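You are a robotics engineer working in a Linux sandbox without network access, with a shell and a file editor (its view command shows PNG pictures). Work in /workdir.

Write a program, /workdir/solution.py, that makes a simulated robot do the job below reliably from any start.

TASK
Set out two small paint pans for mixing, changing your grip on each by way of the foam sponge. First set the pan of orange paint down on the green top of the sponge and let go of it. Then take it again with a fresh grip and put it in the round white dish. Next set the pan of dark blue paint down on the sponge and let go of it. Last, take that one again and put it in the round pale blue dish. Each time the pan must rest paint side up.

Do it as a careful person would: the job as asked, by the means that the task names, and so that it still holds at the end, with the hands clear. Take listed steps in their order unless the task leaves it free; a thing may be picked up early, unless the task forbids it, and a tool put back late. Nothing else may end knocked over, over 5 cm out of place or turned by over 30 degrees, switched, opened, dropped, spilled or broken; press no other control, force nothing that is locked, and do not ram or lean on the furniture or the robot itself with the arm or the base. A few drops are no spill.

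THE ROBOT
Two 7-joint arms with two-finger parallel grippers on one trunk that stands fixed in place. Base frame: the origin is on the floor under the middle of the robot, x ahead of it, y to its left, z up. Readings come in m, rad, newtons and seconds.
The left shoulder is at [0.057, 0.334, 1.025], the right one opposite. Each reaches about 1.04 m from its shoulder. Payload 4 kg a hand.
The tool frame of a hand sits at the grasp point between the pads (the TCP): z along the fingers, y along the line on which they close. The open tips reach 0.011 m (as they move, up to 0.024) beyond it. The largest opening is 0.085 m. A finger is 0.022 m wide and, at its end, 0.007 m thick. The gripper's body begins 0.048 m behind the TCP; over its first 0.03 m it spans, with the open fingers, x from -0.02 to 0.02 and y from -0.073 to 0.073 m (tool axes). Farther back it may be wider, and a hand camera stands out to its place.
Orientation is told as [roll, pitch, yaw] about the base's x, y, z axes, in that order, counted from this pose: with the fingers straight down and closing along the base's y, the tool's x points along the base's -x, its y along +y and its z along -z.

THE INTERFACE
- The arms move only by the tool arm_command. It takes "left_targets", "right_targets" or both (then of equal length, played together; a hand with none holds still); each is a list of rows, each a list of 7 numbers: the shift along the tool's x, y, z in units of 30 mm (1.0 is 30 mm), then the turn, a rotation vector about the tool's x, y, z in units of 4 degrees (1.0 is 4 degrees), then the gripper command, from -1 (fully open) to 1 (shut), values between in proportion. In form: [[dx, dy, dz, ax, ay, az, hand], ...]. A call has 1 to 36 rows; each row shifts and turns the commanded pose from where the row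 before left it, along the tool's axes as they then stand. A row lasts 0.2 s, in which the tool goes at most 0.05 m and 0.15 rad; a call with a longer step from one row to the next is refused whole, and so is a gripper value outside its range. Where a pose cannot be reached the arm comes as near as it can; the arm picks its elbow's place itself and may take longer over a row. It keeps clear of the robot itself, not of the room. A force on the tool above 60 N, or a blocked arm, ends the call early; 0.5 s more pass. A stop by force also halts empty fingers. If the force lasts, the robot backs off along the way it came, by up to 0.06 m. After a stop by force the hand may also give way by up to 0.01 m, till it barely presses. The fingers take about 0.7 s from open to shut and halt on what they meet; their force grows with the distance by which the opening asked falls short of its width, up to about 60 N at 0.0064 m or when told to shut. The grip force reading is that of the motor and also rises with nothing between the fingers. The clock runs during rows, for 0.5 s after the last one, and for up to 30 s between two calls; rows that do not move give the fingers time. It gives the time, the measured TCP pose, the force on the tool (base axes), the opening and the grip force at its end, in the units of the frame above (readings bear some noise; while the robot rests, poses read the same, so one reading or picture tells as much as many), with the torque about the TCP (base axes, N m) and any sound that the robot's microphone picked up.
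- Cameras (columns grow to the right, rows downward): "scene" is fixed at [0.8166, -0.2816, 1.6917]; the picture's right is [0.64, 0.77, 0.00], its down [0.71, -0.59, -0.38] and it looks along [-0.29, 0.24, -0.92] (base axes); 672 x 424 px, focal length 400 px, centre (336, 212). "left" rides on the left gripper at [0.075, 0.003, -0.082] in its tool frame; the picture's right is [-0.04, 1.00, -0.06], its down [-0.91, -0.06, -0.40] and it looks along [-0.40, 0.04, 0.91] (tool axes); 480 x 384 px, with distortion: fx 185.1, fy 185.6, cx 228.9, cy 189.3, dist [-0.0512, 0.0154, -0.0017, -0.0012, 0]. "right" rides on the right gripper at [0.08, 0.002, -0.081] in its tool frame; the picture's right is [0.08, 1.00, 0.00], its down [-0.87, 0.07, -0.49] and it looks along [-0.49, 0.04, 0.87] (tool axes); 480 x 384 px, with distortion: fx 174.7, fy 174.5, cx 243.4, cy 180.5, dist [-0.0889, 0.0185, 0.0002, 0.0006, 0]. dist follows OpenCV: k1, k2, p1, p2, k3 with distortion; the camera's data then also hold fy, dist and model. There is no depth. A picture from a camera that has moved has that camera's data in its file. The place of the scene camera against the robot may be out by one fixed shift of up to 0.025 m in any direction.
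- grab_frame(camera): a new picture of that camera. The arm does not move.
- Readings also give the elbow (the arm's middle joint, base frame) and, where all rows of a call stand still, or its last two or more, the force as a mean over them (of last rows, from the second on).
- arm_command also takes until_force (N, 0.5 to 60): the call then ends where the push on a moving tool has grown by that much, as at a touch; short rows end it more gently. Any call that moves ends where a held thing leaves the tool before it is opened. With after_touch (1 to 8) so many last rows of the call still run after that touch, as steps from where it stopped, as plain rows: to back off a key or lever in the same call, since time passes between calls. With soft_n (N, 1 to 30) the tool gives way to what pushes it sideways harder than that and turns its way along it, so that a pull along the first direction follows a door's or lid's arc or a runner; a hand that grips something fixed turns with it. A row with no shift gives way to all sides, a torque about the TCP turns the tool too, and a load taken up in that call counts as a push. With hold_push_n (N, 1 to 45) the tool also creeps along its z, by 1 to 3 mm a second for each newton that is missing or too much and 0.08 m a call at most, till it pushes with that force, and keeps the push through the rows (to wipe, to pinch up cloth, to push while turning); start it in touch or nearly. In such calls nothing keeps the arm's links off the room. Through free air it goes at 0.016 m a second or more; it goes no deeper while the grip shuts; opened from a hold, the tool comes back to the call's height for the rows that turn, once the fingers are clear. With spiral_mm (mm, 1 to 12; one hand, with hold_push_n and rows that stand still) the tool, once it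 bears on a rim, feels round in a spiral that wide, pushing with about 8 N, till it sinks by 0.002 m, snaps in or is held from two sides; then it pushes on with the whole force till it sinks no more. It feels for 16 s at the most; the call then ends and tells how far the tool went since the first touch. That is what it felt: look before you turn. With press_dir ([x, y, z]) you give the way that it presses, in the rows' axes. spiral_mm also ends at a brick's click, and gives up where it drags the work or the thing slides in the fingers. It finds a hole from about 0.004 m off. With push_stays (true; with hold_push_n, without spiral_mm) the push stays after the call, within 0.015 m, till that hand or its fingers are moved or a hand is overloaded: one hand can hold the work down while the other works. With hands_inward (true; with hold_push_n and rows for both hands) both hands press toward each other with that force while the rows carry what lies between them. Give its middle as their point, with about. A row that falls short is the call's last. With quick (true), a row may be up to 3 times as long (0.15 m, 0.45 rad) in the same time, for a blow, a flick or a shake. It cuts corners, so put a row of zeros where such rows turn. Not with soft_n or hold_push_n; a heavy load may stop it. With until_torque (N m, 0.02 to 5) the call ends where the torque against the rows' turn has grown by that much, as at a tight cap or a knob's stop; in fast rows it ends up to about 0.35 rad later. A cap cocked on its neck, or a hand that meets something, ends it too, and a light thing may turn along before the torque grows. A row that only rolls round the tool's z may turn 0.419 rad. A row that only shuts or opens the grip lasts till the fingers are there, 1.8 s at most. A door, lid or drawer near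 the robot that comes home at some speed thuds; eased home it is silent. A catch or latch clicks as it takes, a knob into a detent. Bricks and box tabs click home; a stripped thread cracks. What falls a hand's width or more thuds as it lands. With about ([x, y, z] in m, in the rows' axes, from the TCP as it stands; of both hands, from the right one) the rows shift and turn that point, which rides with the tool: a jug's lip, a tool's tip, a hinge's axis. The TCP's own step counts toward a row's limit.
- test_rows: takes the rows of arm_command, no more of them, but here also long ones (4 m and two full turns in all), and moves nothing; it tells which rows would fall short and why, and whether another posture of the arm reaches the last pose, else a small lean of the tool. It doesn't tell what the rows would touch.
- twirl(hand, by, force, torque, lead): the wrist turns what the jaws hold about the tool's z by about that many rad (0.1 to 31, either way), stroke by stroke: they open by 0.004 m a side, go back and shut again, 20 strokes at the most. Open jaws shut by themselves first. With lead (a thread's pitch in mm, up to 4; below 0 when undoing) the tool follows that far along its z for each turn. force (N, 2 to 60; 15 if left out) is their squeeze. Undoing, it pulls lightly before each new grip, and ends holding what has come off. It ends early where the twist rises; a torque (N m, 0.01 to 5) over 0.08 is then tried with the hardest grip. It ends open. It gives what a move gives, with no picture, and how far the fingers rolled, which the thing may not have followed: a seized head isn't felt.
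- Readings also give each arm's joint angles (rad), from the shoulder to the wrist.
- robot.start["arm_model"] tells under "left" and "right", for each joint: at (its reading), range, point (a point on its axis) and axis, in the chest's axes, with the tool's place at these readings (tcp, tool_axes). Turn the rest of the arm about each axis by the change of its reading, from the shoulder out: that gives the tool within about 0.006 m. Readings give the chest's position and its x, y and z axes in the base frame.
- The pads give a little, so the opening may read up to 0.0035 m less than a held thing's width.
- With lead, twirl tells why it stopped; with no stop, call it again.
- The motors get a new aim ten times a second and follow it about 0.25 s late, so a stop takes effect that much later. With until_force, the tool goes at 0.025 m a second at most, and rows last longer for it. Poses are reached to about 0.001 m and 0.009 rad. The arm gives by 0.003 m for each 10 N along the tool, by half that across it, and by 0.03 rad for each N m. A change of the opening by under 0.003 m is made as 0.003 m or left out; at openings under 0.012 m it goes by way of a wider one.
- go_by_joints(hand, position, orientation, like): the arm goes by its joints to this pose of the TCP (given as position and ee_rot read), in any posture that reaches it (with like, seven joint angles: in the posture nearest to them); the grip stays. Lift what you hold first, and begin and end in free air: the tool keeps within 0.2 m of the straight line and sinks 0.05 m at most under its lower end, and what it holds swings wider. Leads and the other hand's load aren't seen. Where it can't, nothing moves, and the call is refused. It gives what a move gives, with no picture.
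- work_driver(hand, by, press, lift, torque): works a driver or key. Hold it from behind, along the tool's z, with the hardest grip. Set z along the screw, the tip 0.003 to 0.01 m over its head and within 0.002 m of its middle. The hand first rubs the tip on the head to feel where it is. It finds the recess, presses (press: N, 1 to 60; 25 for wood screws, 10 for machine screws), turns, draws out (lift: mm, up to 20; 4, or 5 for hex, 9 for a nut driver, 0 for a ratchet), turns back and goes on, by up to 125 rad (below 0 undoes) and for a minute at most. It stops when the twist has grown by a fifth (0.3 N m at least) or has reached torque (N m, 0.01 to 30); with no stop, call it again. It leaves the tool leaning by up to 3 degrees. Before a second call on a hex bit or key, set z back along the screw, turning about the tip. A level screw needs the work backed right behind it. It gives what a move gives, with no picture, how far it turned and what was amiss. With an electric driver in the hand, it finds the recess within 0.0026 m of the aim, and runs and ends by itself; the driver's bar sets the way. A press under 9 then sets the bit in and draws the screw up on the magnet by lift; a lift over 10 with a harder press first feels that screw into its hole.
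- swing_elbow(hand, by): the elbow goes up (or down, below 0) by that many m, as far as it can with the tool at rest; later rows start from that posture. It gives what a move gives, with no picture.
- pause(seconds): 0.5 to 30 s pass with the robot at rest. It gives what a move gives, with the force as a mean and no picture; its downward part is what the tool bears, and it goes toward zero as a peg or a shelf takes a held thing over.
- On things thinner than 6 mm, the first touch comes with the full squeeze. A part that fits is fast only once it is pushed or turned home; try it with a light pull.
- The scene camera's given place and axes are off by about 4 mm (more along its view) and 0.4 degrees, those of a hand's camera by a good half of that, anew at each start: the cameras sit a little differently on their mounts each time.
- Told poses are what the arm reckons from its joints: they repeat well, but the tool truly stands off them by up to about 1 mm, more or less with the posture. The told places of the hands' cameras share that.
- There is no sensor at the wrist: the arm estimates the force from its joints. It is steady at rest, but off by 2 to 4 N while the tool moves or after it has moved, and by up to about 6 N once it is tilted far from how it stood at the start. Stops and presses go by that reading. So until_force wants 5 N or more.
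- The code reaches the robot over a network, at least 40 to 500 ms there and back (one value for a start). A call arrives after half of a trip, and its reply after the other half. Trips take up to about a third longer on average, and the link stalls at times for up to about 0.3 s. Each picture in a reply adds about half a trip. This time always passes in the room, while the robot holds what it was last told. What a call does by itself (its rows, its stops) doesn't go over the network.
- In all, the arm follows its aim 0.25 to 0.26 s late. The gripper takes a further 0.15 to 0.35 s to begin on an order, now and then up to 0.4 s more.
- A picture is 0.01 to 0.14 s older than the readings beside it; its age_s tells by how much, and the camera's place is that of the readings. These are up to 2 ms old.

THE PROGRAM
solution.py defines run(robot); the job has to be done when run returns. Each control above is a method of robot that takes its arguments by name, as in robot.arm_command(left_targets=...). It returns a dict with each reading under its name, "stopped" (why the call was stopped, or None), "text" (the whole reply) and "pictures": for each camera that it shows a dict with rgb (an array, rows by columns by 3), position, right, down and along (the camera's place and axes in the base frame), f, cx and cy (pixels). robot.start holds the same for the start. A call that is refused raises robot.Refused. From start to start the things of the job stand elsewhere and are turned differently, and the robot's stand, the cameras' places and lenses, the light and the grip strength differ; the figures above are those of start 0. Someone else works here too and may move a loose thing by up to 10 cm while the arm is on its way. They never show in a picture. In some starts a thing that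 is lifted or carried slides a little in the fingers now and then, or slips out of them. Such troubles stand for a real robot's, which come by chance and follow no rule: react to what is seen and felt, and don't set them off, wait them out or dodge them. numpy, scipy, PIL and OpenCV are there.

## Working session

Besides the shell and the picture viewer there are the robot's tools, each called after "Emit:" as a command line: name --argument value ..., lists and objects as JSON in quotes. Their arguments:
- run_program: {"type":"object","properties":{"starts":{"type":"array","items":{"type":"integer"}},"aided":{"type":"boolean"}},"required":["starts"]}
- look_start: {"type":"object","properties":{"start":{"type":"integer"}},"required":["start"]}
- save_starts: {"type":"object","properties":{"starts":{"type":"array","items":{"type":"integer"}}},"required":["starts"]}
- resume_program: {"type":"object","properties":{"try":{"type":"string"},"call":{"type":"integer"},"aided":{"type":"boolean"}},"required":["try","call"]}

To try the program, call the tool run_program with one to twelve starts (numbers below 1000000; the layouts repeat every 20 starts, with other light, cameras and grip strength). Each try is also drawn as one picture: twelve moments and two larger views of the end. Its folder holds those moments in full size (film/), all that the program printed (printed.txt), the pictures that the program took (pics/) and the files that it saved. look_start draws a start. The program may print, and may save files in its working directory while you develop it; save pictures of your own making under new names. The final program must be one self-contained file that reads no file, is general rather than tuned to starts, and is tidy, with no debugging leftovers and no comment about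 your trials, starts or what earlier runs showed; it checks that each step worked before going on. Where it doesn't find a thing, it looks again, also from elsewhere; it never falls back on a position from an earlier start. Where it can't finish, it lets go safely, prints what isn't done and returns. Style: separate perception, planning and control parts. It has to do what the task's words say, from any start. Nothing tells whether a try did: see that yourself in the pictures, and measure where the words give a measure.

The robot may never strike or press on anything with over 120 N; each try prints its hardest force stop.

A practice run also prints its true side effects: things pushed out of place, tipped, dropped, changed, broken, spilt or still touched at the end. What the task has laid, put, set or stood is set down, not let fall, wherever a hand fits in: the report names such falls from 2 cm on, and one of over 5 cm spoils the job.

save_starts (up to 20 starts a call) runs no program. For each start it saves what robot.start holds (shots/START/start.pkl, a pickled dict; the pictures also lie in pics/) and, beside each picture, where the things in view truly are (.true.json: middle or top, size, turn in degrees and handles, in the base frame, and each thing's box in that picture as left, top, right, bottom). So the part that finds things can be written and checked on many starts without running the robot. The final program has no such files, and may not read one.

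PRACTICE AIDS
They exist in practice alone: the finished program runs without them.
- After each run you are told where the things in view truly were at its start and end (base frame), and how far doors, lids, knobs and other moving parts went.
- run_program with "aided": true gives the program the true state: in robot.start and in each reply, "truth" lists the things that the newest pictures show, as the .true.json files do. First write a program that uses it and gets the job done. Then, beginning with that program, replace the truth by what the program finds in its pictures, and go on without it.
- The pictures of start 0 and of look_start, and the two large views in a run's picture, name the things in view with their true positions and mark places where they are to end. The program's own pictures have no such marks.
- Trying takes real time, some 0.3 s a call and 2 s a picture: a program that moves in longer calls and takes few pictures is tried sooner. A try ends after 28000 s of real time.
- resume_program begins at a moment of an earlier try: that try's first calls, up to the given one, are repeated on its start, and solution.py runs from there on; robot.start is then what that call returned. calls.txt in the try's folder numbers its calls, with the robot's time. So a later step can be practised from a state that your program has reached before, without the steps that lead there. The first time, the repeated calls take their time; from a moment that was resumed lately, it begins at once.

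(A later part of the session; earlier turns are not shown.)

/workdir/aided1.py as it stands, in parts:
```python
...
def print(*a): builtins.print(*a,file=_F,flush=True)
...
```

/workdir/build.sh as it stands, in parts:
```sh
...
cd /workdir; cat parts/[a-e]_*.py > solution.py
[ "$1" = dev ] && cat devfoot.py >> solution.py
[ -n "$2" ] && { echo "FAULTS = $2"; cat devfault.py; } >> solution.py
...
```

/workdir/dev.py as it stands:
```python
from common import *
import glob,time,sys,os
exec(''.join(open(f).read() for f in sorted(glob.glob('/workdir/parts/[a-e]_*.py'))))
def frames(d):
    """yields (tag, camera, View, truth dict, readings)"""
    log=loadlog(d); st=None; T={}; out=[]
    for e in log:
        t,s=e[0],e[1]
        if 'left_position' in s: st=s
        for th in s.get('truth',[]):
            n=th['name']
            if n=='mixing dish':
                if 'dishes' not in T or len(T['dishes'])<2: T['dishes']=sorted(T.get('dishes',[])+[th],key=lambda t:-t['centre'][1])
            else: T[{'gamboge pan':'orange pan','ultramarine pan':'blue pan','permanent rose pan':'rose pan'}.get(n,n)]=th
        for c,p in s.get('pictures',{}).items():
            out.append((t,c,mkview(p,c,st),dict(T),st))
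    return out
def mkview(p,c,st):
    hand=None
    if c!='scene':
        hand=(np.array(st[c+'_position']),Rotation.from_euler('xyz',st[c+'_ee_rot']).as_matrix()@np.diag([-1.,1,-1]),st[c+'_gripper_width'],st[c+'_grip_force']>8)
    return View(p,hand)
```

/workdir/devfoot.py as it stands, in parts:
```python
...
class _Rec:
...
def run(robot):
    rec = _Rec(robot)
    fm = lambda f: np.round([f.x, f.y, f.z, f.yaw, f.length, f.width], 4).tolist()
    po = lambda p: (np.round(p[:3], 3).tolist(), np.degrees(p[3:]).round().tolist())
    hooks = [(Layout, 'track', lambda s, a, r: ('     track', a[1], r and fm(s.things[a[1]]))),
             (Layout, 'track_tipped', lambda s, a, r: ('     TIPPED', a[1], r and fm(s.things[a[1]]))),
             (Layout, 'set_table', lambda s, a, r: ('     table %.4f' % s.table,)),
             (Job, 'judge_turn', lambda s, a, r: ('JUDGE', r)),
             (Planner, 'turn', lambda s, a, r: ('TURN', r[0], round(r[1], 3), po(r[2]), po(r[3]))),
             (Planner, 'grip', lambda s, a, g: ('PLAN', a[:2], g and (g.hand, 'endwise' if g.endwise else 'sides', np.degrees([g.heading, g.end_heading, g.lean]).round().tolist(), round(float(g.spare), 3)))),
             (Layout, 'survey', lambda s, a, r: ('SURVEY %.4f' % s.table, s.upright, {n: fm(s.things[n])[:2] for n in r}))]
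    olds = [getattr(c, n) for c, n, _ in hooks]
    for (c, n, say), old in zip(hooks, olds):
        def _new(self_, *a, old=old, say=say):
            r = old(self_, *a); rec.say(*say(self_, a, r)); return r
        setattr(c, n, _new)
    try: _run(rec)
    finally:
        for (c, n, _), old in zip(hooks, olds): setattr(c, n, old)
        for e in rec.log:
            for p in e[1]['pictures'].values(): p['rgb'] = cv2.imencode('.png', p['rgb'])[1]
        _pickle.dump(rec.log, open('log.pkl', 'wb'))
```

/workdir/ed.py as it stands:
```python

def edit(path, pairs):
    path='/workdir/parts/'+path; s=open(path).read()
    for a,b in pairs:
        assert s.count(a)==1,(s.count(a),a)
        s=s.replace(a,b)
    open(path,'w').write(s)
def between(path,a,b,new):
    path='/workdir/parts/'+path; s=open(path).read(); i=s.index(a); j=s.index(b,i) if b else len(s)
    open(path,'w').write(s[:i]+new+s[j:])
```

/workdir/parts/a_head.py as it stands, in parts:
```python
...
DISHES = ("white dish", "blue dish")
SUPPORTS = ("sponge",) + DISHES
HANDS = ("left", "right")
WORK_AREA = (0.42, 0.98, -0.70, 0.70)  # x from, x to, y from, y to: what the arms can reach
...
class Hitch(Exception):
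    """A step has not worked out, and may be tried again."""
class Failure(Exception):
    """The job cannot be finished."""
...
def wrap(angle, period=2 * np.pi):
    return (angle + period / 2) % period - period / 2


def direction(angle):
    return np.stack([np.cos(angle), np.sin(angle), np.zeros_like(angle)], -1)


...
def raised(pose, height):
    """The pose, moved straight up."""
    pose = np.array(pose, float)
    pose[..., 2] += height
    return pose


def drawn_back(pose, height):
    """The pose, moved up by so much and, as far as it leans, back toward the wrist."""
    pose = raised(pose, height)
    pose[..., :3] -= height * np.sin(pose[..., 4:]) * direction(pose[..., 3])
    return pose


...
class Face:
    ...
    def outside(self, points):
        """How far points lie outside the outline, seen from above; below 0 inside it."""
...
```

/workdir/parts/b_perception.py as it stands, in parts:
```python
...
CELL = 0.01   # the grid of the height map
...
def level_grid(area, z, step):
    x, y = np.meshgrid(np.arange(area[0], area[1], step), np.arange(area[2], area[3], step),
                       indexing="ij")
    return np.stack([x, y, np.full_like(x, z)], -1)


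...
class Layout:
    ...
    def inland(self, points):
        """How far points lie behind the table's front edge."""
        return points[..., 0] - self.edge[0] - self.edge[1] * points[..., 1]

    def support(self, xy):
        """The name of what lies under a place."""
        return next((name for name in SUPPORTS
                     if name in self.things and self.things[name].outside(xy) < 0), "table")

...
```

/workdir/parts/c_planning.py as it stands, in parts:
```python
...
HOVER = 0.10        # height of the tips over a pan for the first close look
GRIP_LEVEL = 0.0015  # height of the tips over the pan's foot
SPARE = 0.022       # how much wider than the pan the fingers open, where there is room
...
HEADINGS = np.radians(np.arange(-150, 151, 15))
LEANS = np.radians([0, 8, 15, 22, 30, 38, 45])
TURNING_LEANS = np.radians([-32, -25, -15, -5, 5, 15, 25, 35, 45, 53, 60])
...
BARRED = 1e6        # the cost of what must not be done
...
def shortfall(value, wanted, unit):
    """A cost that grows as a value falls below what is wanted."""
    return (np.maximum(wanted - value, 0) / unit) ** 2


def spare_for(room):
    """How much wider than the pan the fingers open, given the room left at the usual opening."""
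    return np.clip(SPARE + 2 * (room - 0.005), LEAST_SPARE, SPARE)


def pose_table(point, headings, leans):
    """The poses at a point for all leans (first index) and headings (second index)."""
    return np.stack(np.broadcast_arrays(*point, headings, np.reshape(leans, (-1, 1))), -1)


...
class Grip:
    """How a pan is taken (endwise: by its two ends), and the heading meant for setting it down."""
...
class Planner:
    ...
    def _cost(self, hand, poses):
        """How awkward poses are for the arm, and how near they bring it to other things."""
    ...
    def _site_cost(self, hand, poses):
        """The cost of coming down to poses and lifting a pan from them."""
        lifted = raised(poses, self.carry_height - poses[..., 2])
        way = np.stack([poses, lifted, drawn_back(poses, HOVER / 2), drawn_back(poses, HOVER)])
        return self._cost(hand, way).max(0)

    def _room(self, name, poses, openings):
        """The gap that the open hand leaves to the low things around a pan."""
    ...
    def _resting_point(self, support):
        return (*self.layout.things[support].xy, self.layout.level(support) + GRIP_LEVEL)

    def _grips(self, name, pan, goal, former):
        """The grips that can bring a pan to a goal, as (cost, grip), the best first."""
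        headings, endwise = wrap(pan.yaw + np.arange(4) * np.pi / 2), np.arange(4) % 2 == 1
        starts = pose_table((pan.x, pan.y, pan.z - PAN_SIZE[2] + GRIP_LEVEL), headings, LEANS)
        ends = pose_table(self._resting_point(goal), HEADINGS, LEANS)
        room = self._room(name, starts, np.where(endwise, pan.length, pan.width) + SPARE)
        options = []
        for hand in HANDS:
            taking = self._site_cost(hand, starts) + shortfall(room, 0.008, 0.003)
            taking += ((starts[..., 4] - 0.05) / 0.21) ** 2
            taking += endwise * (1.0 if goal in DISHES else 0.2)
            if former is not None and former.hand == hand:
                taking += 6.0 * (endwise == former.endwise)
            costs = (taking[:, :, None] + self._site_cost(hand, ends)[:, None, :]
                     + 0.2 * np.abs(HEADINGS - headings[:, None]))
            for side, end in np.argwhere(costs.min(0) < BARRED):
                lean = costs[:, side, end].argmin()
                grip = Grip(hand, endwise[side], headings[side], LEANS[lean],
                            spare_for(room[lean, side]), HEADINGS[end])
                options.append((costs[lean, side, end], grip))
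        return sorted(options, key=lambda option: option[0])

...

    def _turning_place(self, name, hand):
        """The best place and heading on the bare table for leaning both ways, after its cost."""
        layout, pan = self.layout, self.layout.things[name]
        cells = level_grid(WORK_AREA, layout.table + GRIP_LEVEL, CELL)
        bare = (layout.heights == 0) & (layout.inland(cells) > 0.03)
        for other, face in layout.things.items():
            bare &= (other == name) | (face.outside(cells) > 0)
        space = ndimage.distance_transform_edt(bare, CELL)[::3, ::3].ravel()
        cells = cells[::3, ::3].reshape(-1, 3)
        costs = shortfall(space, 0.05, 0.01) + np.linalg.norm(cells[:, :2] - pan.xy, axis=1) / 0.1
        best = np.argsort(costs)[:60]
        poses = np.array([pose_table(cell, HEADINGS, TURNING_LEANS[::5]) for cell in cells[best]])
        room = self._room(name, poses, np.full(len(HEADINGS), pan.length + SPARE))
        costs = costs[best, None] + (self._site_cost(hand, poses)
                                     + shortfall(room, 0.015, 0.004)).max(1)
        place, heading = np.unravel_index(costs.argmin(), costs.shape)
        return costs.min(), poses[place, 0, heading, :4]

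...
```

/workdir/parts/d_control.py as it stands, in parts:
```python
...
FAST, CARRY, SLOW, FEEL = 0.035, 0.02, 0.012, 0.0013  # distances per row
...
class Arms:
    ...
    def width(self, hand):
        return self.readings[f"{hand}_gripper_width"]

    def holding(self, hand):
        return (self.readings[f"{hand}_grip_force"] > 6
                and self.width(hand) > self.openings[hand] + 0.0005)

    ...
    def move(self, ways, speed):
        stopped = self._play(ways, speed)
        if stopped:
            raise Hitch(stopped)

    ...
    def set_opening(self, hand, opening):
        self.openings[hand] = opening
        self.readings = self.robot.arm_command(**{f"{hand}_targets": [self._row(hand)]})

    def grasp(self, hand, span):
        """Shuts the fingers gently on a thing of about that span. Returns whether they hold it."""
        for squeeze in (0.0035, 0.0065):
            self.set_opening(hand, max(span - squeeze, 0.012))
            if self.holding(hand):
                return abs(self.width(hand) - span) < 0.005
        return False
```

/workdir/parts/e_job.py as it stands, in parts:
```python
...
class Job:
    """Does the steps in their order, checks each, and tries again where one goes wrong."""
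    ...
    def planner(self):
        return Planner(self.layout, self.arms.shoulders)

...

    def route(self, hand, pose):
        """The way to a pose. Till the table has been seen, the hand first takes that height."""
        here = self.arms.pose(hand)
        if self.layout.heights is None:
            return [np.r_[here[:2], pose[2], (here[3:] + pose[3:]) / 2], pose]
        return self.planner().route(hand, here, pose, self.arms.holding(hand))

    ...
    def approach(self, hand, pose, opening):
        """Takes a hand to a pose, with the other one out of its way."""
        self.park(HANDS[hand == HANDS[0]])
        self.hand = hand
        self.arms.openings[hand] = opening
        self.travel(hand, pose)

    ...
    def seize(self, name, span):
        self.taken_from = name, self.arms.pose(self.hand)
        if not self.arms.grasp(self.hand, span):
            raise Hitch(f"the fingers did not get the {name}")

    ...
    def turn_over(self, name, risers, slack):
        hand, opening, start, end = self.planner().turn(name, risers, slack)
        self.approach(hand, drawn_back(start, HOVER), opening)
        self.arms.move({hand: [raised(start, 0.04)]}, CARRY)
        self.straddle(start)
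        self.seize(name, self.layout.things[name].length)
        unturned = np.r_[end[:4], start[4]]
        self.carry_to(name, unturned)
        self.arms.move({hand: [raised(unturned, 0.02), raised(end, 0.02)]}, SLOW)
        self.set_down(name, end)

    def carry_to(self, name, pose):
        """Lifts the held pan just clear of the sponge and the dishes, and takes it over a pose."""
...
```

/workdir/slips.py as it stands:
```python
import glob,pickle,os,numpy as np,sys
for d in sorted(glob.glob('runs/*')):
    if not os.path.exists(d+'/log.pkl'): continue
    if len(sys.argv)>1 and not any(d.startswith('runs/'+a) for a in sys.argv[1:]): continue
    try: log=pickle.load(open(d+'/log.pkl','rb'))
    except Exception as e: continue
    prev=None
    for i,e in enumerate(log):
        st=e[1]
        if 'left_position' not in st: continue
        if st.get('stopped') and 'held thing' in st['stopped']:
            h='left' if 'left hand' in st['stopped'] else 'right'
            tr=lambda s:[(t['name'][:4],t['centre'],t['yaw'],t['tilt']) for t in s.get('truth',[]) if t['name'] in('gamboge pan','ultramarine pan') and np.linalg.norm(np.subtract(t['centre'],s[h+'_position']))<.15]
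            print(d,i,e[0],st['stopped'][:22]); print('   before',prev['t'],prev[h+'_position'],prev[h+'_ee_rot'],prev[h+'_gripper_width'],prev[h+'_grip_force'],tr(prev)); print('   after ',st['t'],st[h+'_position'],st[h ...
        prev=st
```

```bash
cd /workdir && cat > turns.sh <<'E'
#!/bin/bash
for d in "$@"; do echo "== $d"; grep -E "TIPPED|JUDGE|TURN|FAULT|HITCH|(seize|release<set_down)<turn_over|held thing|reach" $d/out.txt | sed -E 's/np.float64//g; s/<set_upright//; s/ t [0-9.]+ n [0-9]+//; s/([0-9]\.[0-9]{4})[0-9]+/\1/g' | cut -c1-190; done
E
chmod +x turns.sh; ./turns.sh runs/013* runs/014*; python3 summ.py 011 013 014; python3 slips.py 014
```

```text
== runs/013_start28
     TIPPED orange pan [0.751, 0.0451, 0.8023, 2.0825, 0.0349, 0.022]
JUDGE ([], 0.0)
TURN left 0.057 ([0.751, 0.045, 0.794], [29.0, 25.0]) ([0.69, 0.26, 0.794], [-90.0, 25.0])
14 seize<turn_over l [0.747 0.044 0.823] h29 l25 F3 w 0.0316 gf1   [('gamb', [0.749, 0.044, 0.805], -151.0, 50)]
15 seize<turn_over l [0.747 0.044 0.823] h29 l25 F3 w 0.0316 gf27   
22 release<set_down<turn_over l [0.69  0.265 0.822] h-90 l25 F3 w 0.0436 gf0   [('gamb', [0.691, 0.264, 0.799], 90.0, 0)]
23 draw_back<release<set_down<turn_over l [0.69  0.307 0.921] h-90 l25 F2 w 0.0436 gf0   
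== runs/014_start23
     TIPPED blue pan [0.7057, 0.3275, 0.8173, 2.4285, 0.0332, 0.0214]
JUDGE (array([-2.2839,  0.8576]), 0.25)
TURN left 0.055 ([0.706, 0.327, 0.809], [49.0, -5.0]) ([0.66, 0.47, 0.809], [-75.0, -5.0])
52 seize<turn_over l [0.706 0.329 0.836] h49 l-5 F1 w 0.032 gf18   [('ultr', [0.705, 0.327, 0.813], -131.0, 180)]
59 release<set_down<turn_over l [0.661 0.469 0.839] h-75 l-5 F1 w 0.0443 gf0   
60 draw_back<release<set_down<turn_over l [0.663 0.462 0.935] h-75 l-5 F2 w 0.0443 gf0   
     TIPPED blue pan [0.6613, 0.4731, 0.8184, 0.2786, 0.0331, 0.0212]
JUDGE (array([ 1.8494, -1.2921]), 0.25)
TURN left 0.055 ([0.661, 0.476, 0.811], [106.0, -32.0]) ([0.63, 0.5, 0.811], [-60.0, 58.0])
69 seize<turn_over l [0.658 0.481 0.836] h106 l-32 F2 w 0.032 gf17   [('ultr', [0.661, 0.471, 0.813], 105.0, 180)]
71 travel<carry_to<turn_over l [0.619 0.44  0.881] h78 l-32 F1 w 0.0295 gf0 row 5 (left hand): the held thing left the t  [('ultr', [0.627, 0.507, 0.813], -50.0, 0)]
011_start24 tilt 90 drop [7, 0, 0, 0, 0] gf [20, 36, 28, 36, 28] clear 91 jug jm 0.35 [(15, 'sponge'), (17, 'sponge'), (18, 'sponge'), (19, 'sponge')] 
013_start28 tilt 50 drop [6, 0, 0, 0, 0] gf [26, 32, 24, 32, 32] clear 82roll jm 0.61  
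014_start23 tilt 180 drop [1, 0, 0, 0, 0] gf [18, 18, 18, 18, 18] clear 59roll jm 0.28  ['stopped in row 5 (left hand): held thing left tool; commande']
runs/014_start23 71 travel<carry_to<turn_over<set_upright stopped in row 5 (left
   before 243.6 [0.6577, 0.4819, 0.8805] [0.0, -0.557, -1.297] 0.032 17.8 [('ultr', [0.661, 0.471, 0.856], 105.0, 180)]
   after  245.2 [0.6186, 0.4397, 0.8811] [0.0, -0.56, -1.772] 0.0295 [('ultr', [0.627, 0.507, 0.813], -50.0, 0)]
```

View /workdir/runs/014_start23/film.png

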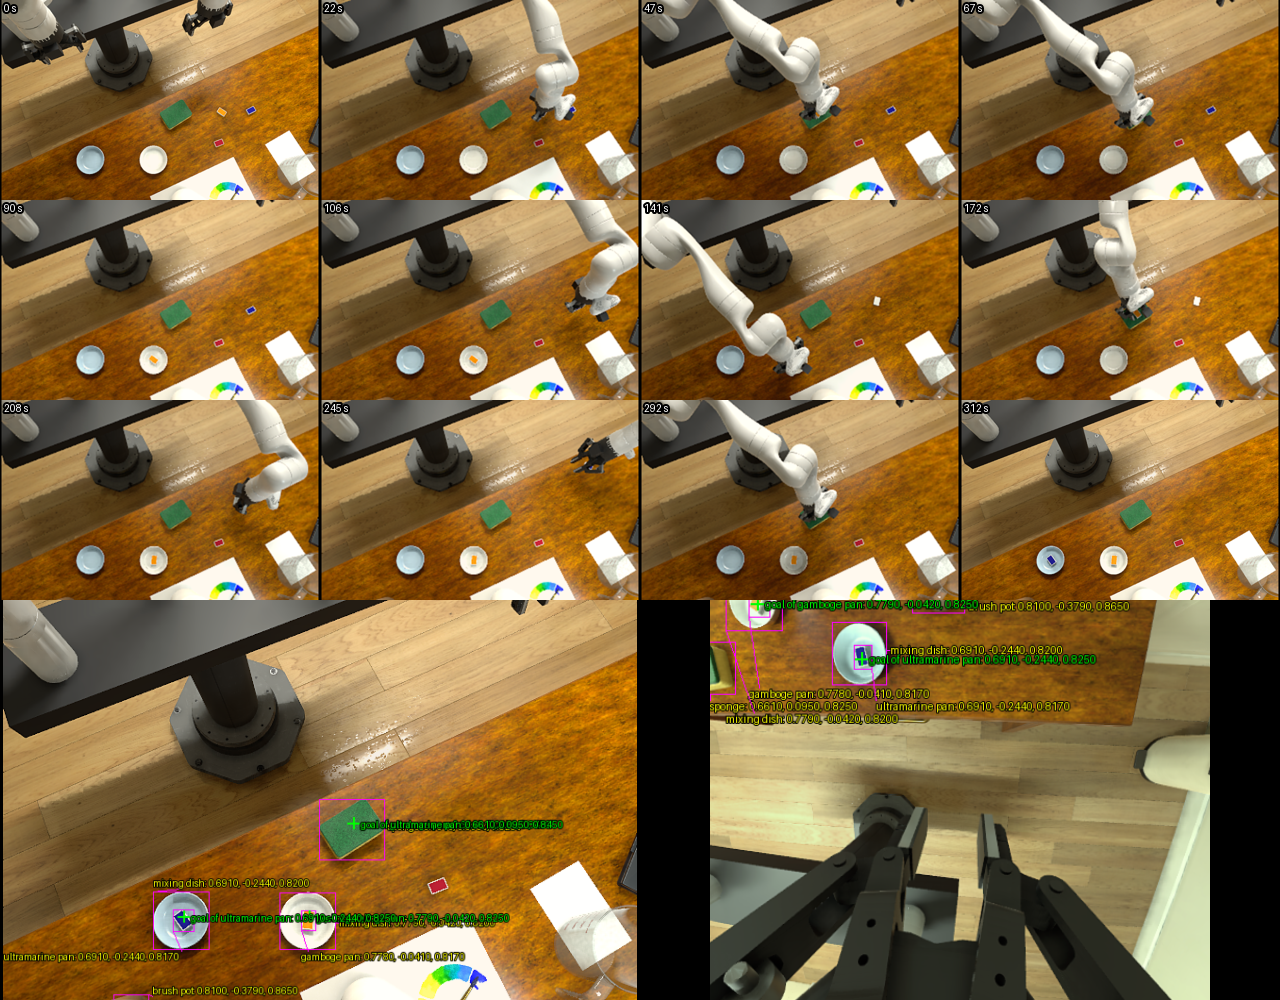

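```bash
cd /workdir && python3 - <<'E'
from ed import *
P='c_planning.py'
between(P,"    def _turning_place(","    def route(",'''    def _turning_places(self, name, hand):
        """Places and headings on the bare table, and the costs of leaning both ways there."""
        layout, pan = self.layout, self.layout.things[name]
        cells = level_grid(WORK_AREA, layout.table + GRIP_LEVEL, CELL)
        bare = (layout.heights == 0) & (layout.inland(cells) > 0.03)
        for other, face in layout.things.items():
            bare &= (other == name) | (face.outside(cells) > 0)
        space = ndimage.distance_transform_edt(bare, CELL)[::3, ::3].ravel()
        cells = cells[::3, ::3].reshape(-1, 3)
        costs = shortfall(space, 0.05, 0.01) + np.linalg.norm(cells[:, :2] - pan.xy, axis=1) / 0.05
        best = np.argsort(costs)[:60]
        poses = np.array([pose_table(cell, HEADINGS, TURNING_LEANS[::5]) for cell in cells[best]])
        room = self._room(name, poses, np.full(len(HEADINGS), pan.length + SPARE))
        leaning = self._site_cost(hand, poses) + shortfall(room, 0.015, 0.004)
        return np.concatenate(poses[:, 0, :, :4]), (costs[best, None] + leaning.max(1)).ravel()

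    def turn(self, name, risers, slack):
        """How to give a tipped pan a quarter turn: the grip, and the first and the last pose.

        The pan is taken by its ends, and turns with the hand's lean. A side that faces one of the
        headings in risers is to come up, and the turn may fall short by slack. Where that cannot
        be done, the pan is only moved to where it can.
        """
        starts, headings, endwise, room = self._starts(name, self.layout.things[name],
                                                       TURNING_LEANS)
        options = []
        for hand in HANDS:
            places, placing = self._turning_places(name, hand)
            taking = self._site_cost(hand, starts) + shortfall(room, 0.008, 0.003)
            for (lean, side), sense in product(np.ndindex(room.shape), (-1, 0, 1)):
                start, heading = starts[lean, side].copy(), headings[side]
                costs = taking[lean, side] + placing + np.abs(places[:, 3] - heading)
                end = np.r_[places[costs.argmin()],
                            np.clip(start[4] + sense * np.pi / 2, *TURNING_LEANS[[0, -1]])]
                if sense == 0:
                    extra = 15 + (start[4] / 0.3) ** 2 + 5 * (not endwise[side])
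                    end[3] -= np.sign(end[3]) * np.pi / 2 * (not endwise[side])
                elif endwise[side] and any(sense * np.cos(heading - riser) > 0 for riser in risers):
                    extra = 15 * shortfall(abs(end[4] - start[4]), np.pi / 2, slack)
                    start[:3] += 0.003 * sense * direction(heading)
                else:
                    continue
                grip = Grip(hand, endwise[side], heading, start[4], spare_for(room[lean, side]),
                            end[3])
                options.append((costs.min() + extra, grip, start, end))
        cost, *plan = min(options, key=lambda option: option[0])
        if cost >= BARRED:
            raise Failure(f"the {name} lies tipped where no hand reaches it")
        return plan

''')
between(P,"    def _grips(","        options = []\n        for hand in HANDS:\n            taking = self._site_cost(hand, starts) + shortfall(room, 0.008, 0.003)\n            taking +=",'''    def _starts(self, name, pan, leans):
        """The poses for taking a pan from each side, their headings, kinds and room."""
        headings, endwise = wrap(pan.yaw + np.arange(4) * np.pi / 2), np.arange(4) % 2 == 1
        level = self.layout.level(self.layout.support(pan.xy))
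        poses = pose_table((pan.x, pan.y, level + GRIP_LEVEL), headings, leans)
        room = self._room(name, poses, np.where(endwise, pan.length, pan.width) + SPARE)
        return poses, headings, endwise, room

    def _grips(self, name, pan, goal, former):
        """The grips that can bring a pan to a goal, as (cost, grip), the best first."""
        starts, headings, endwise, room = self._starts(name, pan, LEANS)
        ends = pose_table(self._resting_point(goal), HEADINGS, LEANS)
''')
edit('e_job.py',[('''        hand, opening, start, end = self.planner().turn(name, risers, slack)
        self.approach(hand, drawn_back(start, HOVER), opening)
''','''        grip, start, end = self.planner().turn(name, risers, slack)
        hand, span = grip.hand, grip.span(self.layout.things[name])
        self.approach(hand, drawn_back(start, HOVER), span + grip.spare)
'''),("self.seize(name, self.layout.things[name].length)","self.seize(name, span)")])
edit('d_control.py',[('''(0.0035, 0.0065):
            self.set_opening(hand, max(span - squeeze, 0.012))
            if self.holding(hand):
                return abs(self.width(hand) - span) < 0.005
''','''(0.0035, 0.0065, 0.0095):
            self.set_opening(hand, max(span - squeeze, 0.003))
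            if self.holding(hand):
                return self.width(hand) < span + 0.005
''')])
s=open('devfoot.py').read()
s=s.replace("('TURN', r[0], round(r[1], 3), po(r[2]), po(r[3]))","('TURN', r[0].hand, 'endwise' if r[0].endwise else 'sides', round(r[0].spare, 3), po(r[1]), po(r[2]))")
s=s.replace("    rec = _Rec(robot)\n","    rec = _Rec(robot)\n    global print\n    import builtins\n    def print(*a, **k):\n        builtins.print(*a, **k)\n        if 'file' not in k: builtins.print('HITCH', *a, file=rec.f, flush=True)\n")
open('devfoot.py','w').write(s)
E
cat > devfault.py <<'E'


_rng = np.random.default_rng()
_budget = dict(FAULTS)
_carry = Job.carry
def _fcarry(self, name, grip, goal):
    """Test rig: lets the held pan fall, tilted, somewhere on the table, the sponge or in a dish."""
    a, L, hand, P = self.arms, self.layout, self.hand, self.planner()
    kinds = [k for k, n in _budget.items() if n > 0 and (k != 'dish' or goal in DISHES)]
    if kinds and _rng.random() < .8:
        kind = _rng.choice(kinds); here = a.pose(hand)
        for _ in range(200):
            g = L.things['sponge' if kind == 'sponge' else goal]
            xy = g.xy + _rng.uniform(-1, 1, 2) * {'dish': .016, 'sponge': .005, 'table': .14}[kind]
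            if kind == 'table' and (L.inland(xy) < .09 or xy[0] > .78 or min(L.things[n].outside(xy) for n in SUPPORTS) < .03): continue
            lean = grip.lean if _rng.random() < .15 else (1.1 if grip.lean < .4 else -.6)
            pose = np.r_[xy, P.carry_height - .008 * (kind == 'dish'), _rng.choice(HEADINGS), lean]; flat = np.r_[pose[:4], grip.lean]
            if P._cost(hand, np.array([pose, flat])).max() > 4 or P._room(name, pose[None], np.array([.04]))[0] < .006: continue
            _budget[kind] -= 1
            self.carry_to(name, flat); a.move({hand: [pose]}, SLOW)
            print('FAULT:', kind)
            a.set_opening(hand, a.width(hand) + .008)
            a.move({hand: [raised(pose, .01), raised(flat, .01)]}, SLOW)
            raise Hitch('rig')
    return _carry(self, name, grip, goal)
Job.carry = _fcarry
E
./build.sh dev "{'table':3,'dish':3}"
```

```text
1528 solution.py
```

Emit:
run_program --starts '[30,31,32,33,34,35]' --aided true

```text
start 30: the program ran to its end; ended at 337 s after 195 calls; force stops 0; side effects: none; picture: runs/015_start30/film.png
truly, at the start (base frame, m): gamboge pan middle [0.654, 0.259, 0.78], turned 26.0 degrees; sponge middle [0.625, 0.149, 0.792]; mixing dish middle [0.608, -0.05, 0.788], turned -110.0 degrees; ultramarine pan middle [0.69, 0.353, 0.78], turned -104.0 degrees; mixing dish middle [0.639, -0.396, 0.788], turned 38.0 degrees
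truly, at the end (base frame, m): gamboge pan middle [0.588, -0.011, 0.785], turned 126.0 degrees; sponge middle [0.625, 0.149, 0.792]; mixing dish middle [0.596, -0.023, 0.788], turned -116.0 degrees; ultramarine pan middle [0.69, 0.353, 0.78], turned -104.0 degrees; mixing dish middle [0.639, -0.396, 0.788], turned 38.0 degrees
truly, parts that move: paint drawer slides from 0 (shut) to 341 (open) mm: 0 at the start, 0 to 0 on the way, 0 at the end; round paintbrush bristles turns from 0 (shut) to 55 (open) degrees: 0 at the start, 0 to 0 on the way, 0 at the end; paint tin lid turns from 0 (shut) to 180 (open) degrees: -0 at the start, -0 to -0 on the way, -0 at the end; black paintbrush bristles turns from 0 (shut) to 55 (open) degrees: 0 at the start, 0 to 0 on the way, 0 at the end
FAULT: table
Bringing the orange pan to the sponge: rig
FAULT: table
Bringing the orange pan to the sponge: rig
FAULT: dish
Bringing the orange pan to the white dish: rig
FAULT: dish
Bringing the orange pan to the white dish: rig
Bringing the orange pan to the white dish: the orange pan is not where it was seen
Bringing the orange pan to the white dish: the orange pan is not where it was seen
Bringing the orange pan to the white dish: the orange pan is not where it was seen
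Bringing the orange pan to the white dish: the orange pan is not where it was seen
Bringing the orange pan to the white dish: the orange pan is not where it was seen
Bringing the orange pan to the white dish: the orange pan is not where it was seen
Bringing the orange pan to the white dish: the orange pan is not where it was seen
Bringing the orange pan to the white dish: the orange pan is not where it was seen
Stopped: the orange pan did not get to the white dish in 10 attempts
Not done: setting the orange pan down on the white dish
Not done: setting the blue pan down on the sponge
Not done: setting the blue pan down on the blue dish

start 31: the program ran to its end; ended at 473 s after 261 calls; force stops 0; side effects: none; picture: runs/015_start31/film.png
truly, at the start (base frame, m): gamboge pan middle [0.581, 0.208, 0.805], turned -51.0 degrees; sponge middle [0.611, 0.056, 0.817]; mixing dish middle [0.566, -0.106, 0.812], turned -166.0 degrees; ultramarine pan middle [0.701, 0.303, 0.805], turned 180.0 degrees; mixing dish middle [0.672, -0.264, 0.812], turned 122.0 degrees; permanent rose pan middle [0.775, 0.156, 0.805], turned -104.0 degrees; brush drawer middle [0.768, 0.386, 0.703], slid to 0.0 (shut 0.0, open 0.35)
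truly, at the end (base frame, m): gamboge pan middle [0.57, -0.105, 0.809], turned 120.0 degrees; sponge middle [0.611, 0.056, 0.817]; mixing dish middle [0.569, -0.105, 0.812], turned -166.0 degrees; ultramarine pan middle [0.673, -0.264, 0.809], turned 90.0 degrees; mixing dish middle [0.674, -0.264, 0.812], turned 122.0 degrees
truly, parts that move: brush drawer slides from 0 (shut) to 350 (open) mm: 0 at the start, 0 to 0 on the way, 0 at the end; paint drawer slides from 0 (shut) to 350 (open) mm: 0 at the start, 0 to 0 on the way, 0 at the end; round paintbrush bristles turns from 0 (shut) to 55 (open) degrees: 0 at the start, 0 to 0 on the way, 0 at the end; black paintbrush bristles turns from 0 (shut) to 55 (open) degrees: 0 at the start, 0 to 0 on the way, 0 at the end; small paintbrush bristles turns from 0 (shut) to 55 (open) degrees: 0 at the start, 0 to 0 on the way, 0 at the end; mister button slides from 0 (shut) to 6 (open) mm: -0 at the start, -0 to -0 on the way, -0 at the end
FAULT: table
Bringing the orange pan to the sponge: rig
FAULT: table
Bringing the orange pan to the sponge: rig
FAULT: table
Bringing the orange pan to the sponge: rig
FAULT: dish
Bringing the orange pan to the white dish: rig
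FAULT: dish
Bringing the orange pan to the white dish: rig
Bringing the blue pan to the sponge: stopped in row 8 (left hand): the held thing left the tool; the commanded pose is now the measured one
FAULT: dish
Bringing the blue pan to the blue dish: rig

start 32: the program ran to its end; ended at 379 s after 224 calls; force stops 0; side effects: none; picture: runs/015_start32/film.png
truly, at the start (base frame, m): gamboge pan middle [0.67, 0.167, 0.781], turned -91.0 degrees; sponge middle [0.658, 0.02, 0.793]; mixing dish middle [0.601, -0.114, 0.788], turned 102.0 degrees; ultramarine pan middle [0.71, 0.254, 0.781], turned -92.0 degrees; mixing dish middle [0.749, -0.223, 0.788], turned 9.0 degrees; permanent rose pan middle [0.749, 0.177, 0.781], turned -18.0 degrees; kitchen roll middle [0.882, 0.251, 0.903], turned -101.0 degrees
truly, at the end (base frame, m): gamboge pan middle [0.613, -0.11, 0.785], turned -90.0 degrees; sponge middle [0.658, 0.019, 0.793]; mixing dish middle [0.611, -0.112, 0.788], turned 103.0 degrees; ultramarine pan middle [0.748, -0.222, 0.785], turned -75.0 degrees; mixing dish middle [0.749, -0.223, 0.788], turned 9.0 degrees; brush pot middle [0.758, -0.408, 0.835], turned 25.0 degrees
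truly, parts that move: round paintbrush bristles turns from 0 (shut) to 55 (open) degrees: 0 at the start, 0 to 0 on the way, 0 at the end; paint tin lid turns from 0 (shut) to 180 (open) degrees: -0 at the start, -0 to -0 on the way, -0 at the end
FAULT: table
Bringing the orange pan to the sponge: rig
FAULT: table
Bringing the orange pan to the sponge: rig
FAULT: table
Bringing the orange pan to the sponge: rig
FAULT: dish
Bringing the orange pan to the white dish: rig
FAULT: dish
Bringing the orange pan to the white dish: rig
FAULT: dish
Bringing the orange pan to the white dish: rig

start 33: the program ran to its end; ended at 701 s after 392 calls; force stops 0; side effects: none; picture: runs/015_start33/film.png
truly, at the start (base frame, m): gamboge pan middle [0.697, 0.322, 0.778], turned -76.0 degrees; sponge middle [0.593, 0.106, 0.79]; mixing dish middle [0.686, -0.037, 0.786], turned -6.0 degrees; ultramarine pan middle [0.745, 0.375, 0.778], turned -112.0 degrees; mixing dish middle [0.733, -0.267, 0.786], turned -14.0 degrees; permanent rose pan middle [0.786, 0.174, 0.778], turned -37.0 degrees; brush pot middle [0.735, 0.573, 0.828], turned 142.0 degrees; brush drawer middle [0.758, 0.399, 0.679], slid to 0.0 (shut 0.0, open 0.339); paint drawer middle [0.76, -0.28, 0.679], slid to 0.0 (shut 0.0, open 0.339); black paintbrush middle [0.89, -0.211, 0.778], turned 2.0 degrees; test paper middle [0.929, 0.384, 0.774], its own corners [[0.849, 0.431, 0.774], [0.855, 0.328, 0.774], [1.009, 0.337, 0.774], [1.003, 0.439, 0.774]], 100% lying open
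truly, at the end (base frame, m): gamboge pan middle [0.685, -0.04, 0.782], turned 75.0 degrees; sponge middle [0.593, 0.106, 0.79]; mixing dish middle [0.685, -0.041, 0.786], turned -7.0 degrees; ultramarine pan middle [0.735, -0.267, 0.782], turned -90.0 degrees; mixing dish middle [0.735, -0.267, 0.786], turned -14.0 degrees; brush pot middle [0.735, 0.573, 0.828], turned 142.0 degrees
truly, parts that move: brush drawer slides from 0 (shut) to 339 (open) mm: 0 at the start, 0 to 0 on the way, 0 at the end; paint drawer slides from 0 (shut) to 339 (open) mm: 0 at the start, 0 to 0 on the way, 0 at the end; round paintbrush bristles turns from 0 (shut) to 55 (open) degrees: 0 at the start, 0 to 0 on the way, 0 at the end; paint tin lid turns from 0 (shut) to 180 (open) degrees: -0 at the start, -0 to -0 on the way, -0 at the end; small paintbrush bristles turns from 0 (shut) to 55 (open) degrees: 0 at the start, 0 to 0 on the way, 0 at the end; black paintbrush bristles turns from 0 (shut) to 55 (open) degrees: 0 at the start, 0 to 0 on the way, 0 at the end
FAULT: table
Bringing the orange pan to the sponge: rig
FAULT: table
Bringing the orange pan to the sponge: rig
FAULT: table
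Bringing the orange pan to the sponge: rig
FAULT: dish
Bringing the orange pan to the white dish: rig
FAULT: dish
Bringing the orange pan to the white dish: rig
FAULT: dish
Bringing the orange pan to the white dish: rig
Bringing the blue pan to the sponge: stopped in row 14 (left hand): the held thing left the tool; the commanded pose is now the measured one
Bringing the blue pan to the sponge: the blue pan does not come to lie paint side up

start 34: the program ran to its end; ended at 563 s after 251 calls; force stops 0; side effects: pan gamboge tipped; picture: runs/015_start34/film.png
truly, at the start (base frame, m): gamboge pan middle [0.641, 0.138, 0.722], turned 34.0 degrees; sponge middle [0.707, 0.022, 0.734]; mixing dish middle [0.606, -0.062, 0.729], turned 18.0 degrees; ultramarine pan middle [0.731, 0.269, 0.722], turned 99.0 degrees; mixing dish middle [0.66, -0.327, 0.729], turned 71.0 degrees; permanent rose pan middle [0.74, 0.183, 0.722], turned -53.0 degrees; brush pot middle [0.748, 0.421, 0.77], turned -79.0 degrees; paint drawer middle [0.759, -0.247, 0.63], slid to 0.0 (shut 0.0, open 0.317)
truly, at the end (base frame, m): gamboge pan middle [0.609, -0.05, 0.731], turned -97.0 degrees; sponge middle [0.707, 0.022, 0.734]; mixing dish middle [0.606, -0.062, 0.729], turned 18.0 degrees; ultramarine pan middle [0.731, 0.269, 0.722], turned 99.0 degrees; mixing dish middle [0.66, -0.327, 0.729], turned 71.0 degrees; brush pot middle [0.748, 0.421, 0.77], turned -79.0 degrees; mixing palette middle [0.916, -0.312, 0.725], turned -84.0 degrees; black paintbrush middle [0.918, -0.166, 0.722], turned 7.0 degrees; small paintbrush middle [0.925, -0.142, 0.721], turned -5.0 degrees
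truly, parts that move: paint drawer slides from 0 (shut) to 317 (open) mm: 0 at the start, 0 to 0 on the way, 0 at the end; brush drawer slides from 0 (shut) to 317 (open) mm: 0 at the start, 0 to 0 on the way, 0 at the end; paint tin lid turns from 0 (shut) to 180 (open) degrees: -0 at the start, -0 to -0 on the way, -0 at the end; round paintbrush bristles turns from 0 (shut) to 55 (open) degrees: 0 at the start, 0 to 0 on the way, 0 at the end; black paintbrush bristles turns from 0 (shut) to 55 (open) degrees: 0 at the start, 0 to 0 on the way, 0 at the end; small paintbrush bristles turns from 0 (shut) to 55 (open) degrees: 0 at the start, 0 to 0 on the way, 0 at the end; guide pointer turns from 0 (shut) to 330 (open) degrees: 0 at the start, 0 to 0 on the way, 0 at the end
FAULT: table
Bringing the orange pan to the sponge: rig
FAULT: table
Bringing the orange pan to the sponge: rig
FAULT: table
Bringing the orange pan to the sponge: rig
FAULT: dish
Bringing the orange pan to the white dish: rig
Bringing the orange pan to the white dish: the orange pan is not where it was seen
Bringing the orange pan to the white dish: the orange pan is not where it was seen
Bringing the orange pan to the white dish: no camera gets safely over the place
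Bringing the orange pan to the white dish: no camera gets safely over the place
Bringing the orange pan to the white dish: the orange pan is not where it was seen
Bringing the orange pan to the white dish: the orange pan is not where it was seen
Bringing the orange pan to the white dish: no camera gets safely over the place
Bringing the orange pan to the white dish: no camera gets safely over the place
Bringing the orange pan to the white dish: no camera gets safely over the place
Stopped: the orange pan did not get to the white dish in 10 attempts
Not done: setting the orange pan down on the white dish
Not done: setting the blue pan down on the sponge
Not done: setting the blue pan down on the blue dish

start 35: the program ran to its end; ended at 425 s after 197 calls; force stops 0; side effects: pan gamboge tipped; brush small was pushed out of place; picture: runs/015_start35/film.png
truly, at the start (base frame, m): gamboge pan middle [0.702, 0.112, 0.802], turned -90.0 degrees; sponge middle [0.607, 0.056, 0.814]; mixing dish middle [0.562, -0.292, 0.809], turned 116.0 degrees; ultramarine pan middle [0.765, 0.265, 0.802], turned 20.0 degrees; mixing dish middle [0.688, -0.45, 0.809], turned -99.0 degrees; paint drawer middle [0.711, -0.358, 0.7], slid to 0.0 (shut 0.0, open 0.347)
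truly, at the end (base frame, m): gamboge pan middle [0.671, 0.034, 0.802], turned -179.0 degrees; sponge middle [0.607, 0.056, 0.814]; mixing dish middle [0.562, -0.292, 0.809], turned 116.0 degrees; ultramarine pan middle [0.765, 0.265, 0.802], turned 20.0 degrees; mixing dish middle [0.688, -0.45, 0.809], turned -99.0 degrees
truly, parts that move: paint drawer slides from 0 (shut) to 347 (open) mm: 0 at the start, 0 to 0 on the way, 0 at the end; brush drawer slides from 0 (shut) to 347 (open) mm: 0 at the start, 0 to 0 on the way, 0 at the end; round paintbrush bristles turns from 0 (shut) to 55 (open) degrees: 0 at the start, 0 to 0 on the way, 0 at the end; black paintbrush bristles turns from 0 (shut) to 55 (open) degrees: 0 at the start, 0 to 0 on the way, 0 at the end; small paintbrush bristles turns from 0 (shut) to 55 (open) degrees: 0 at the start, 0 to 0 on the way, 0 at the end; mister button slides from 0 (shut) to 6 (open) mm: -0 at the start, -0 to -0 on the way, -0 at the end
FAULT: table
Bringing the orange pan to the sponge: rig
FAULT: table
Bringing the orange pan to the sponge: rig
FAULT: table
Bringing the orange pan to the sponge: rig
Bringing the orange pan to the sponge: the orange pan is not where it was seen
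Bringing the orange pan to the sponge: the orange pan is not where it was seen
Bringing the orange pan to the sponge: the orange pan is not where it was seen
Bringing the orange pan to the sponge: no camera gets safely over the place
Bringing the orange pan to the sponge: the orange pan is not where it was seen
Bringing the orange pan to the sponge: the orange pan is not where it was seen
Bringing the orange pan to the sponge: the orange pan is not where it was seen
Stopped: the orange pan did not get to the sponge in 10 attempts
Not done: setting the orange pan down on the sponge
Not done: setting the orange pan down on the white dish
Not done: setting the blue pan down on the sponge
Not done: setting the blue pan down on the blue dish
```

```bash
cd /workdir && ls && ls runs | tail -12 && wc -l parts/*.py && cat build.sh && cat parts/a_head.py
```

```text
aided1.py
build.sh
common.py
dev.py
devfault.py
devfoot.py
dump.py
ed.py
explore0.py
kin.py
parts
parts_v1
pics
runs
shots
slips.py
solution.py
start0
stats.py
summ.py
t1.py
t10.py
t11.py
t12.py
t13.py
t14.py
t2.py
t3.py
t4.py
t5.py
t6.py
t7.py
t8.py
t9.py
turns.sh
009_start28
010_start24
011_start24
012_start28
013_start28
014_start23
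015_start30
015_start31
015_start32
015_start33
015_start34
015_start35
  138 parts/a_head.py
  600 parts/b_perception.py
  282 parts/c_planning.py
  128 parts/d_control.py
  295 parts/e_job.py
 1443 total
#!/bin/bash
cd /workdir; cat parts/[a-e]_*.py > solution.py
[ "$1" = dev ] && cat devfoot.py >> solution.py
[ -n "$2" ] && { echo "FAULTS = $2"; cat devfault.py; } >> solution.py
python3 -c "import solution"; awk 'length>100{print FILENAME": "FNR}' parts/*.py; wc -l solution.py
"""Sets two paint pans into their dishes, changing the grip on each by way of the sponge.

The parts, in order: geometry, perception, planning, control, and the job that ties them together.
Lengths are in m, angles in rad, places in the robot's base frame.
"""
from copy import copy
from dataclasses import dataclass, replace
from functools import lru_cache
from itertools import combinations, product

import cv2
import numpy as np
from scipy import ndimage
from scipy.spatial.transform import Rotation

STEPS = (("orange pan", "white dish"), ("blue pan", "blue dish"))
DISHES = ("white dish", "blue dish")
SUPPORTS = ("sponge",) + DISHES
HANDS = ("left", "right")

WORK_AREA = (0.42, 0.98, -0.70, 0.70)  # x from, x to, y from, y to: what the arms can reach
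TALLEST = 0.26                         # height over the table above which the air counts as free

# Usual sizes of the things. Each is measured anew; these only guide the search.
PAN_SIZE = (0.030, 0.019, 0.0093)
PAN_RIM = 0.0013
SPONGE_SIZE = (0.091, 0.061, 0.032)
SPONGE_GREEN_LAYER = 0.005
DISH_SIZE = (0.089, 0.089, 0.023)
DISH_FLOOR = 0.0045

MAX_OPENING = 0.085
FINGER_HALF_WIDTH = 0.011
TIP = 0.024                            # how far the tips reach beyond the TCP while they hold a pan


class Hitch(Exception):
    """A step has not worked out, and may be tried again."""


class Failure(Exception):
    """The job cannot be finished."""


# ----------------------------------------------------------------------------------------------
# Geometry
#
# A hand's pose is (x, y, z, heading, lean). x, y and z give the point between the pads that is
# level with their lowest edge. The heading is the direction in which the hand's camera stands
# out. The lean tips the fingers toward that side about the closing line, which so stays level.
# ----------------------------------------------------------------------------------------------

def wrap(angle, period=2 * np.pi):
    return (angle + period / 2) % period - period / 2


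def direction(angle):
    return np.stack([np.cos(angle), np.sin(angle), np.zeros_like(angle)], -1)


def tool_frame(pose):
    """The TCP and the tool's axes (as columns) for a pose or an array of poses."""
    pose = np.asarray(pose, float)
    ahead, up, lean = direction(pose[..., 3]), np.array([0.0, 0.0, 1.0]), pose[..., 4:]
    x = np.cos(lean) * ahead + np.sin(lean) * up
    z = np.sin(lean) * ahead - np.cos(lean) * up
    edge = FINGER_HALF_WIDTH * np.sign(lean)
    tcp = pose[..., :3] - TIP * z + edge * x - edge * (1 - np.abs(lean) / (np.pi / 4)) * ahead
    return tcp, np.stack([x, np.cross(z, x), z], -1)


def tip_reach(opening):
    """How far the tips reach beyond the TCP: the fingers swing on links as they open."""
    return np.sqrt(0.0575 ** 2 - (opening / 2 - 0.0055) ** 2) - 0.0333


def raised(pose, height):
    """The pose, moved straight up."""
    pose = np.array(pose, float)
    pose[..., 2] += height
    return pose


def drawn_back(pose, height):
    """The pose, moved up by so much and, as far as it leans, back toward the wrist."""
    pose = raised(pose, height)
    pose[..., :3] -= height * np.sin(pose[..., 4:]) * direction(pose[..., 3])
    return pose


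@dataclass(frozen=True)
class Face:
    """The level top of a thing: a rectangle whose length lies along yaw, or a circle."""
    x: float
    y: float
    z: float
    yaw: float
    length: float
    width: float
    circle: bool = False

    @property
    def xy(self):
        return np.array([self.x, self.y])

    def gap(self, other):
        return float(np.linalg.norm(self.xy - other.xy))

    def flanks(self):
        """The headings that its two long sides face."""
        return wrap(self.yaw + np.array([1, -1]) * np.pi / 2)

    def area(self, margin):
        return self.x - margin, self.x + margin, self.y - margin, self.y + margin

    def outside(self, points):
        """How far points lie outside the outline, seen from above; below 0 inside it."""
        dx, dy = points[..., 0] - self.x, points[..., 1] - self.y
        if self.circle:
            return np.hypot(dx, dy) - self.length / 2
        along = np.abs(dx * np.cos(self.yaw) + dy * np.sin(self.yaw)) - self.length / 2
        across = np.abs(dy * np.cos(self.yaw) - dx * np.sin(self.yaw)) - self.width / 2
        return np.maximum(along, across)

    def outline(self):
        """Points on the outline, away from any corner, and their outward normals."""
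        middle = np.array([self.x, self.y, self.z])
        if self.circle:
            normals = direction(np.linspace(0, 2 * np.pi, 40, endpoint=False))
            return middle + normals * self.length / 2, normals
        side = np.repeat(np.arange(4), 8)
        out = np.where(side % 2, self.width, self.length)[:, None] / 2
        span = np.where(side % 2, self.length, self.width) * np.tile(np.linspace(-0.33, 0.33, 8), 4)
        normals = direction(self.yaw + side * np.pi / 2)
        tangents = direction(self.yaw + (side + 1) * np.pi / 2)
        return middle + out * normals + span[:, None] * tangents, normals
```

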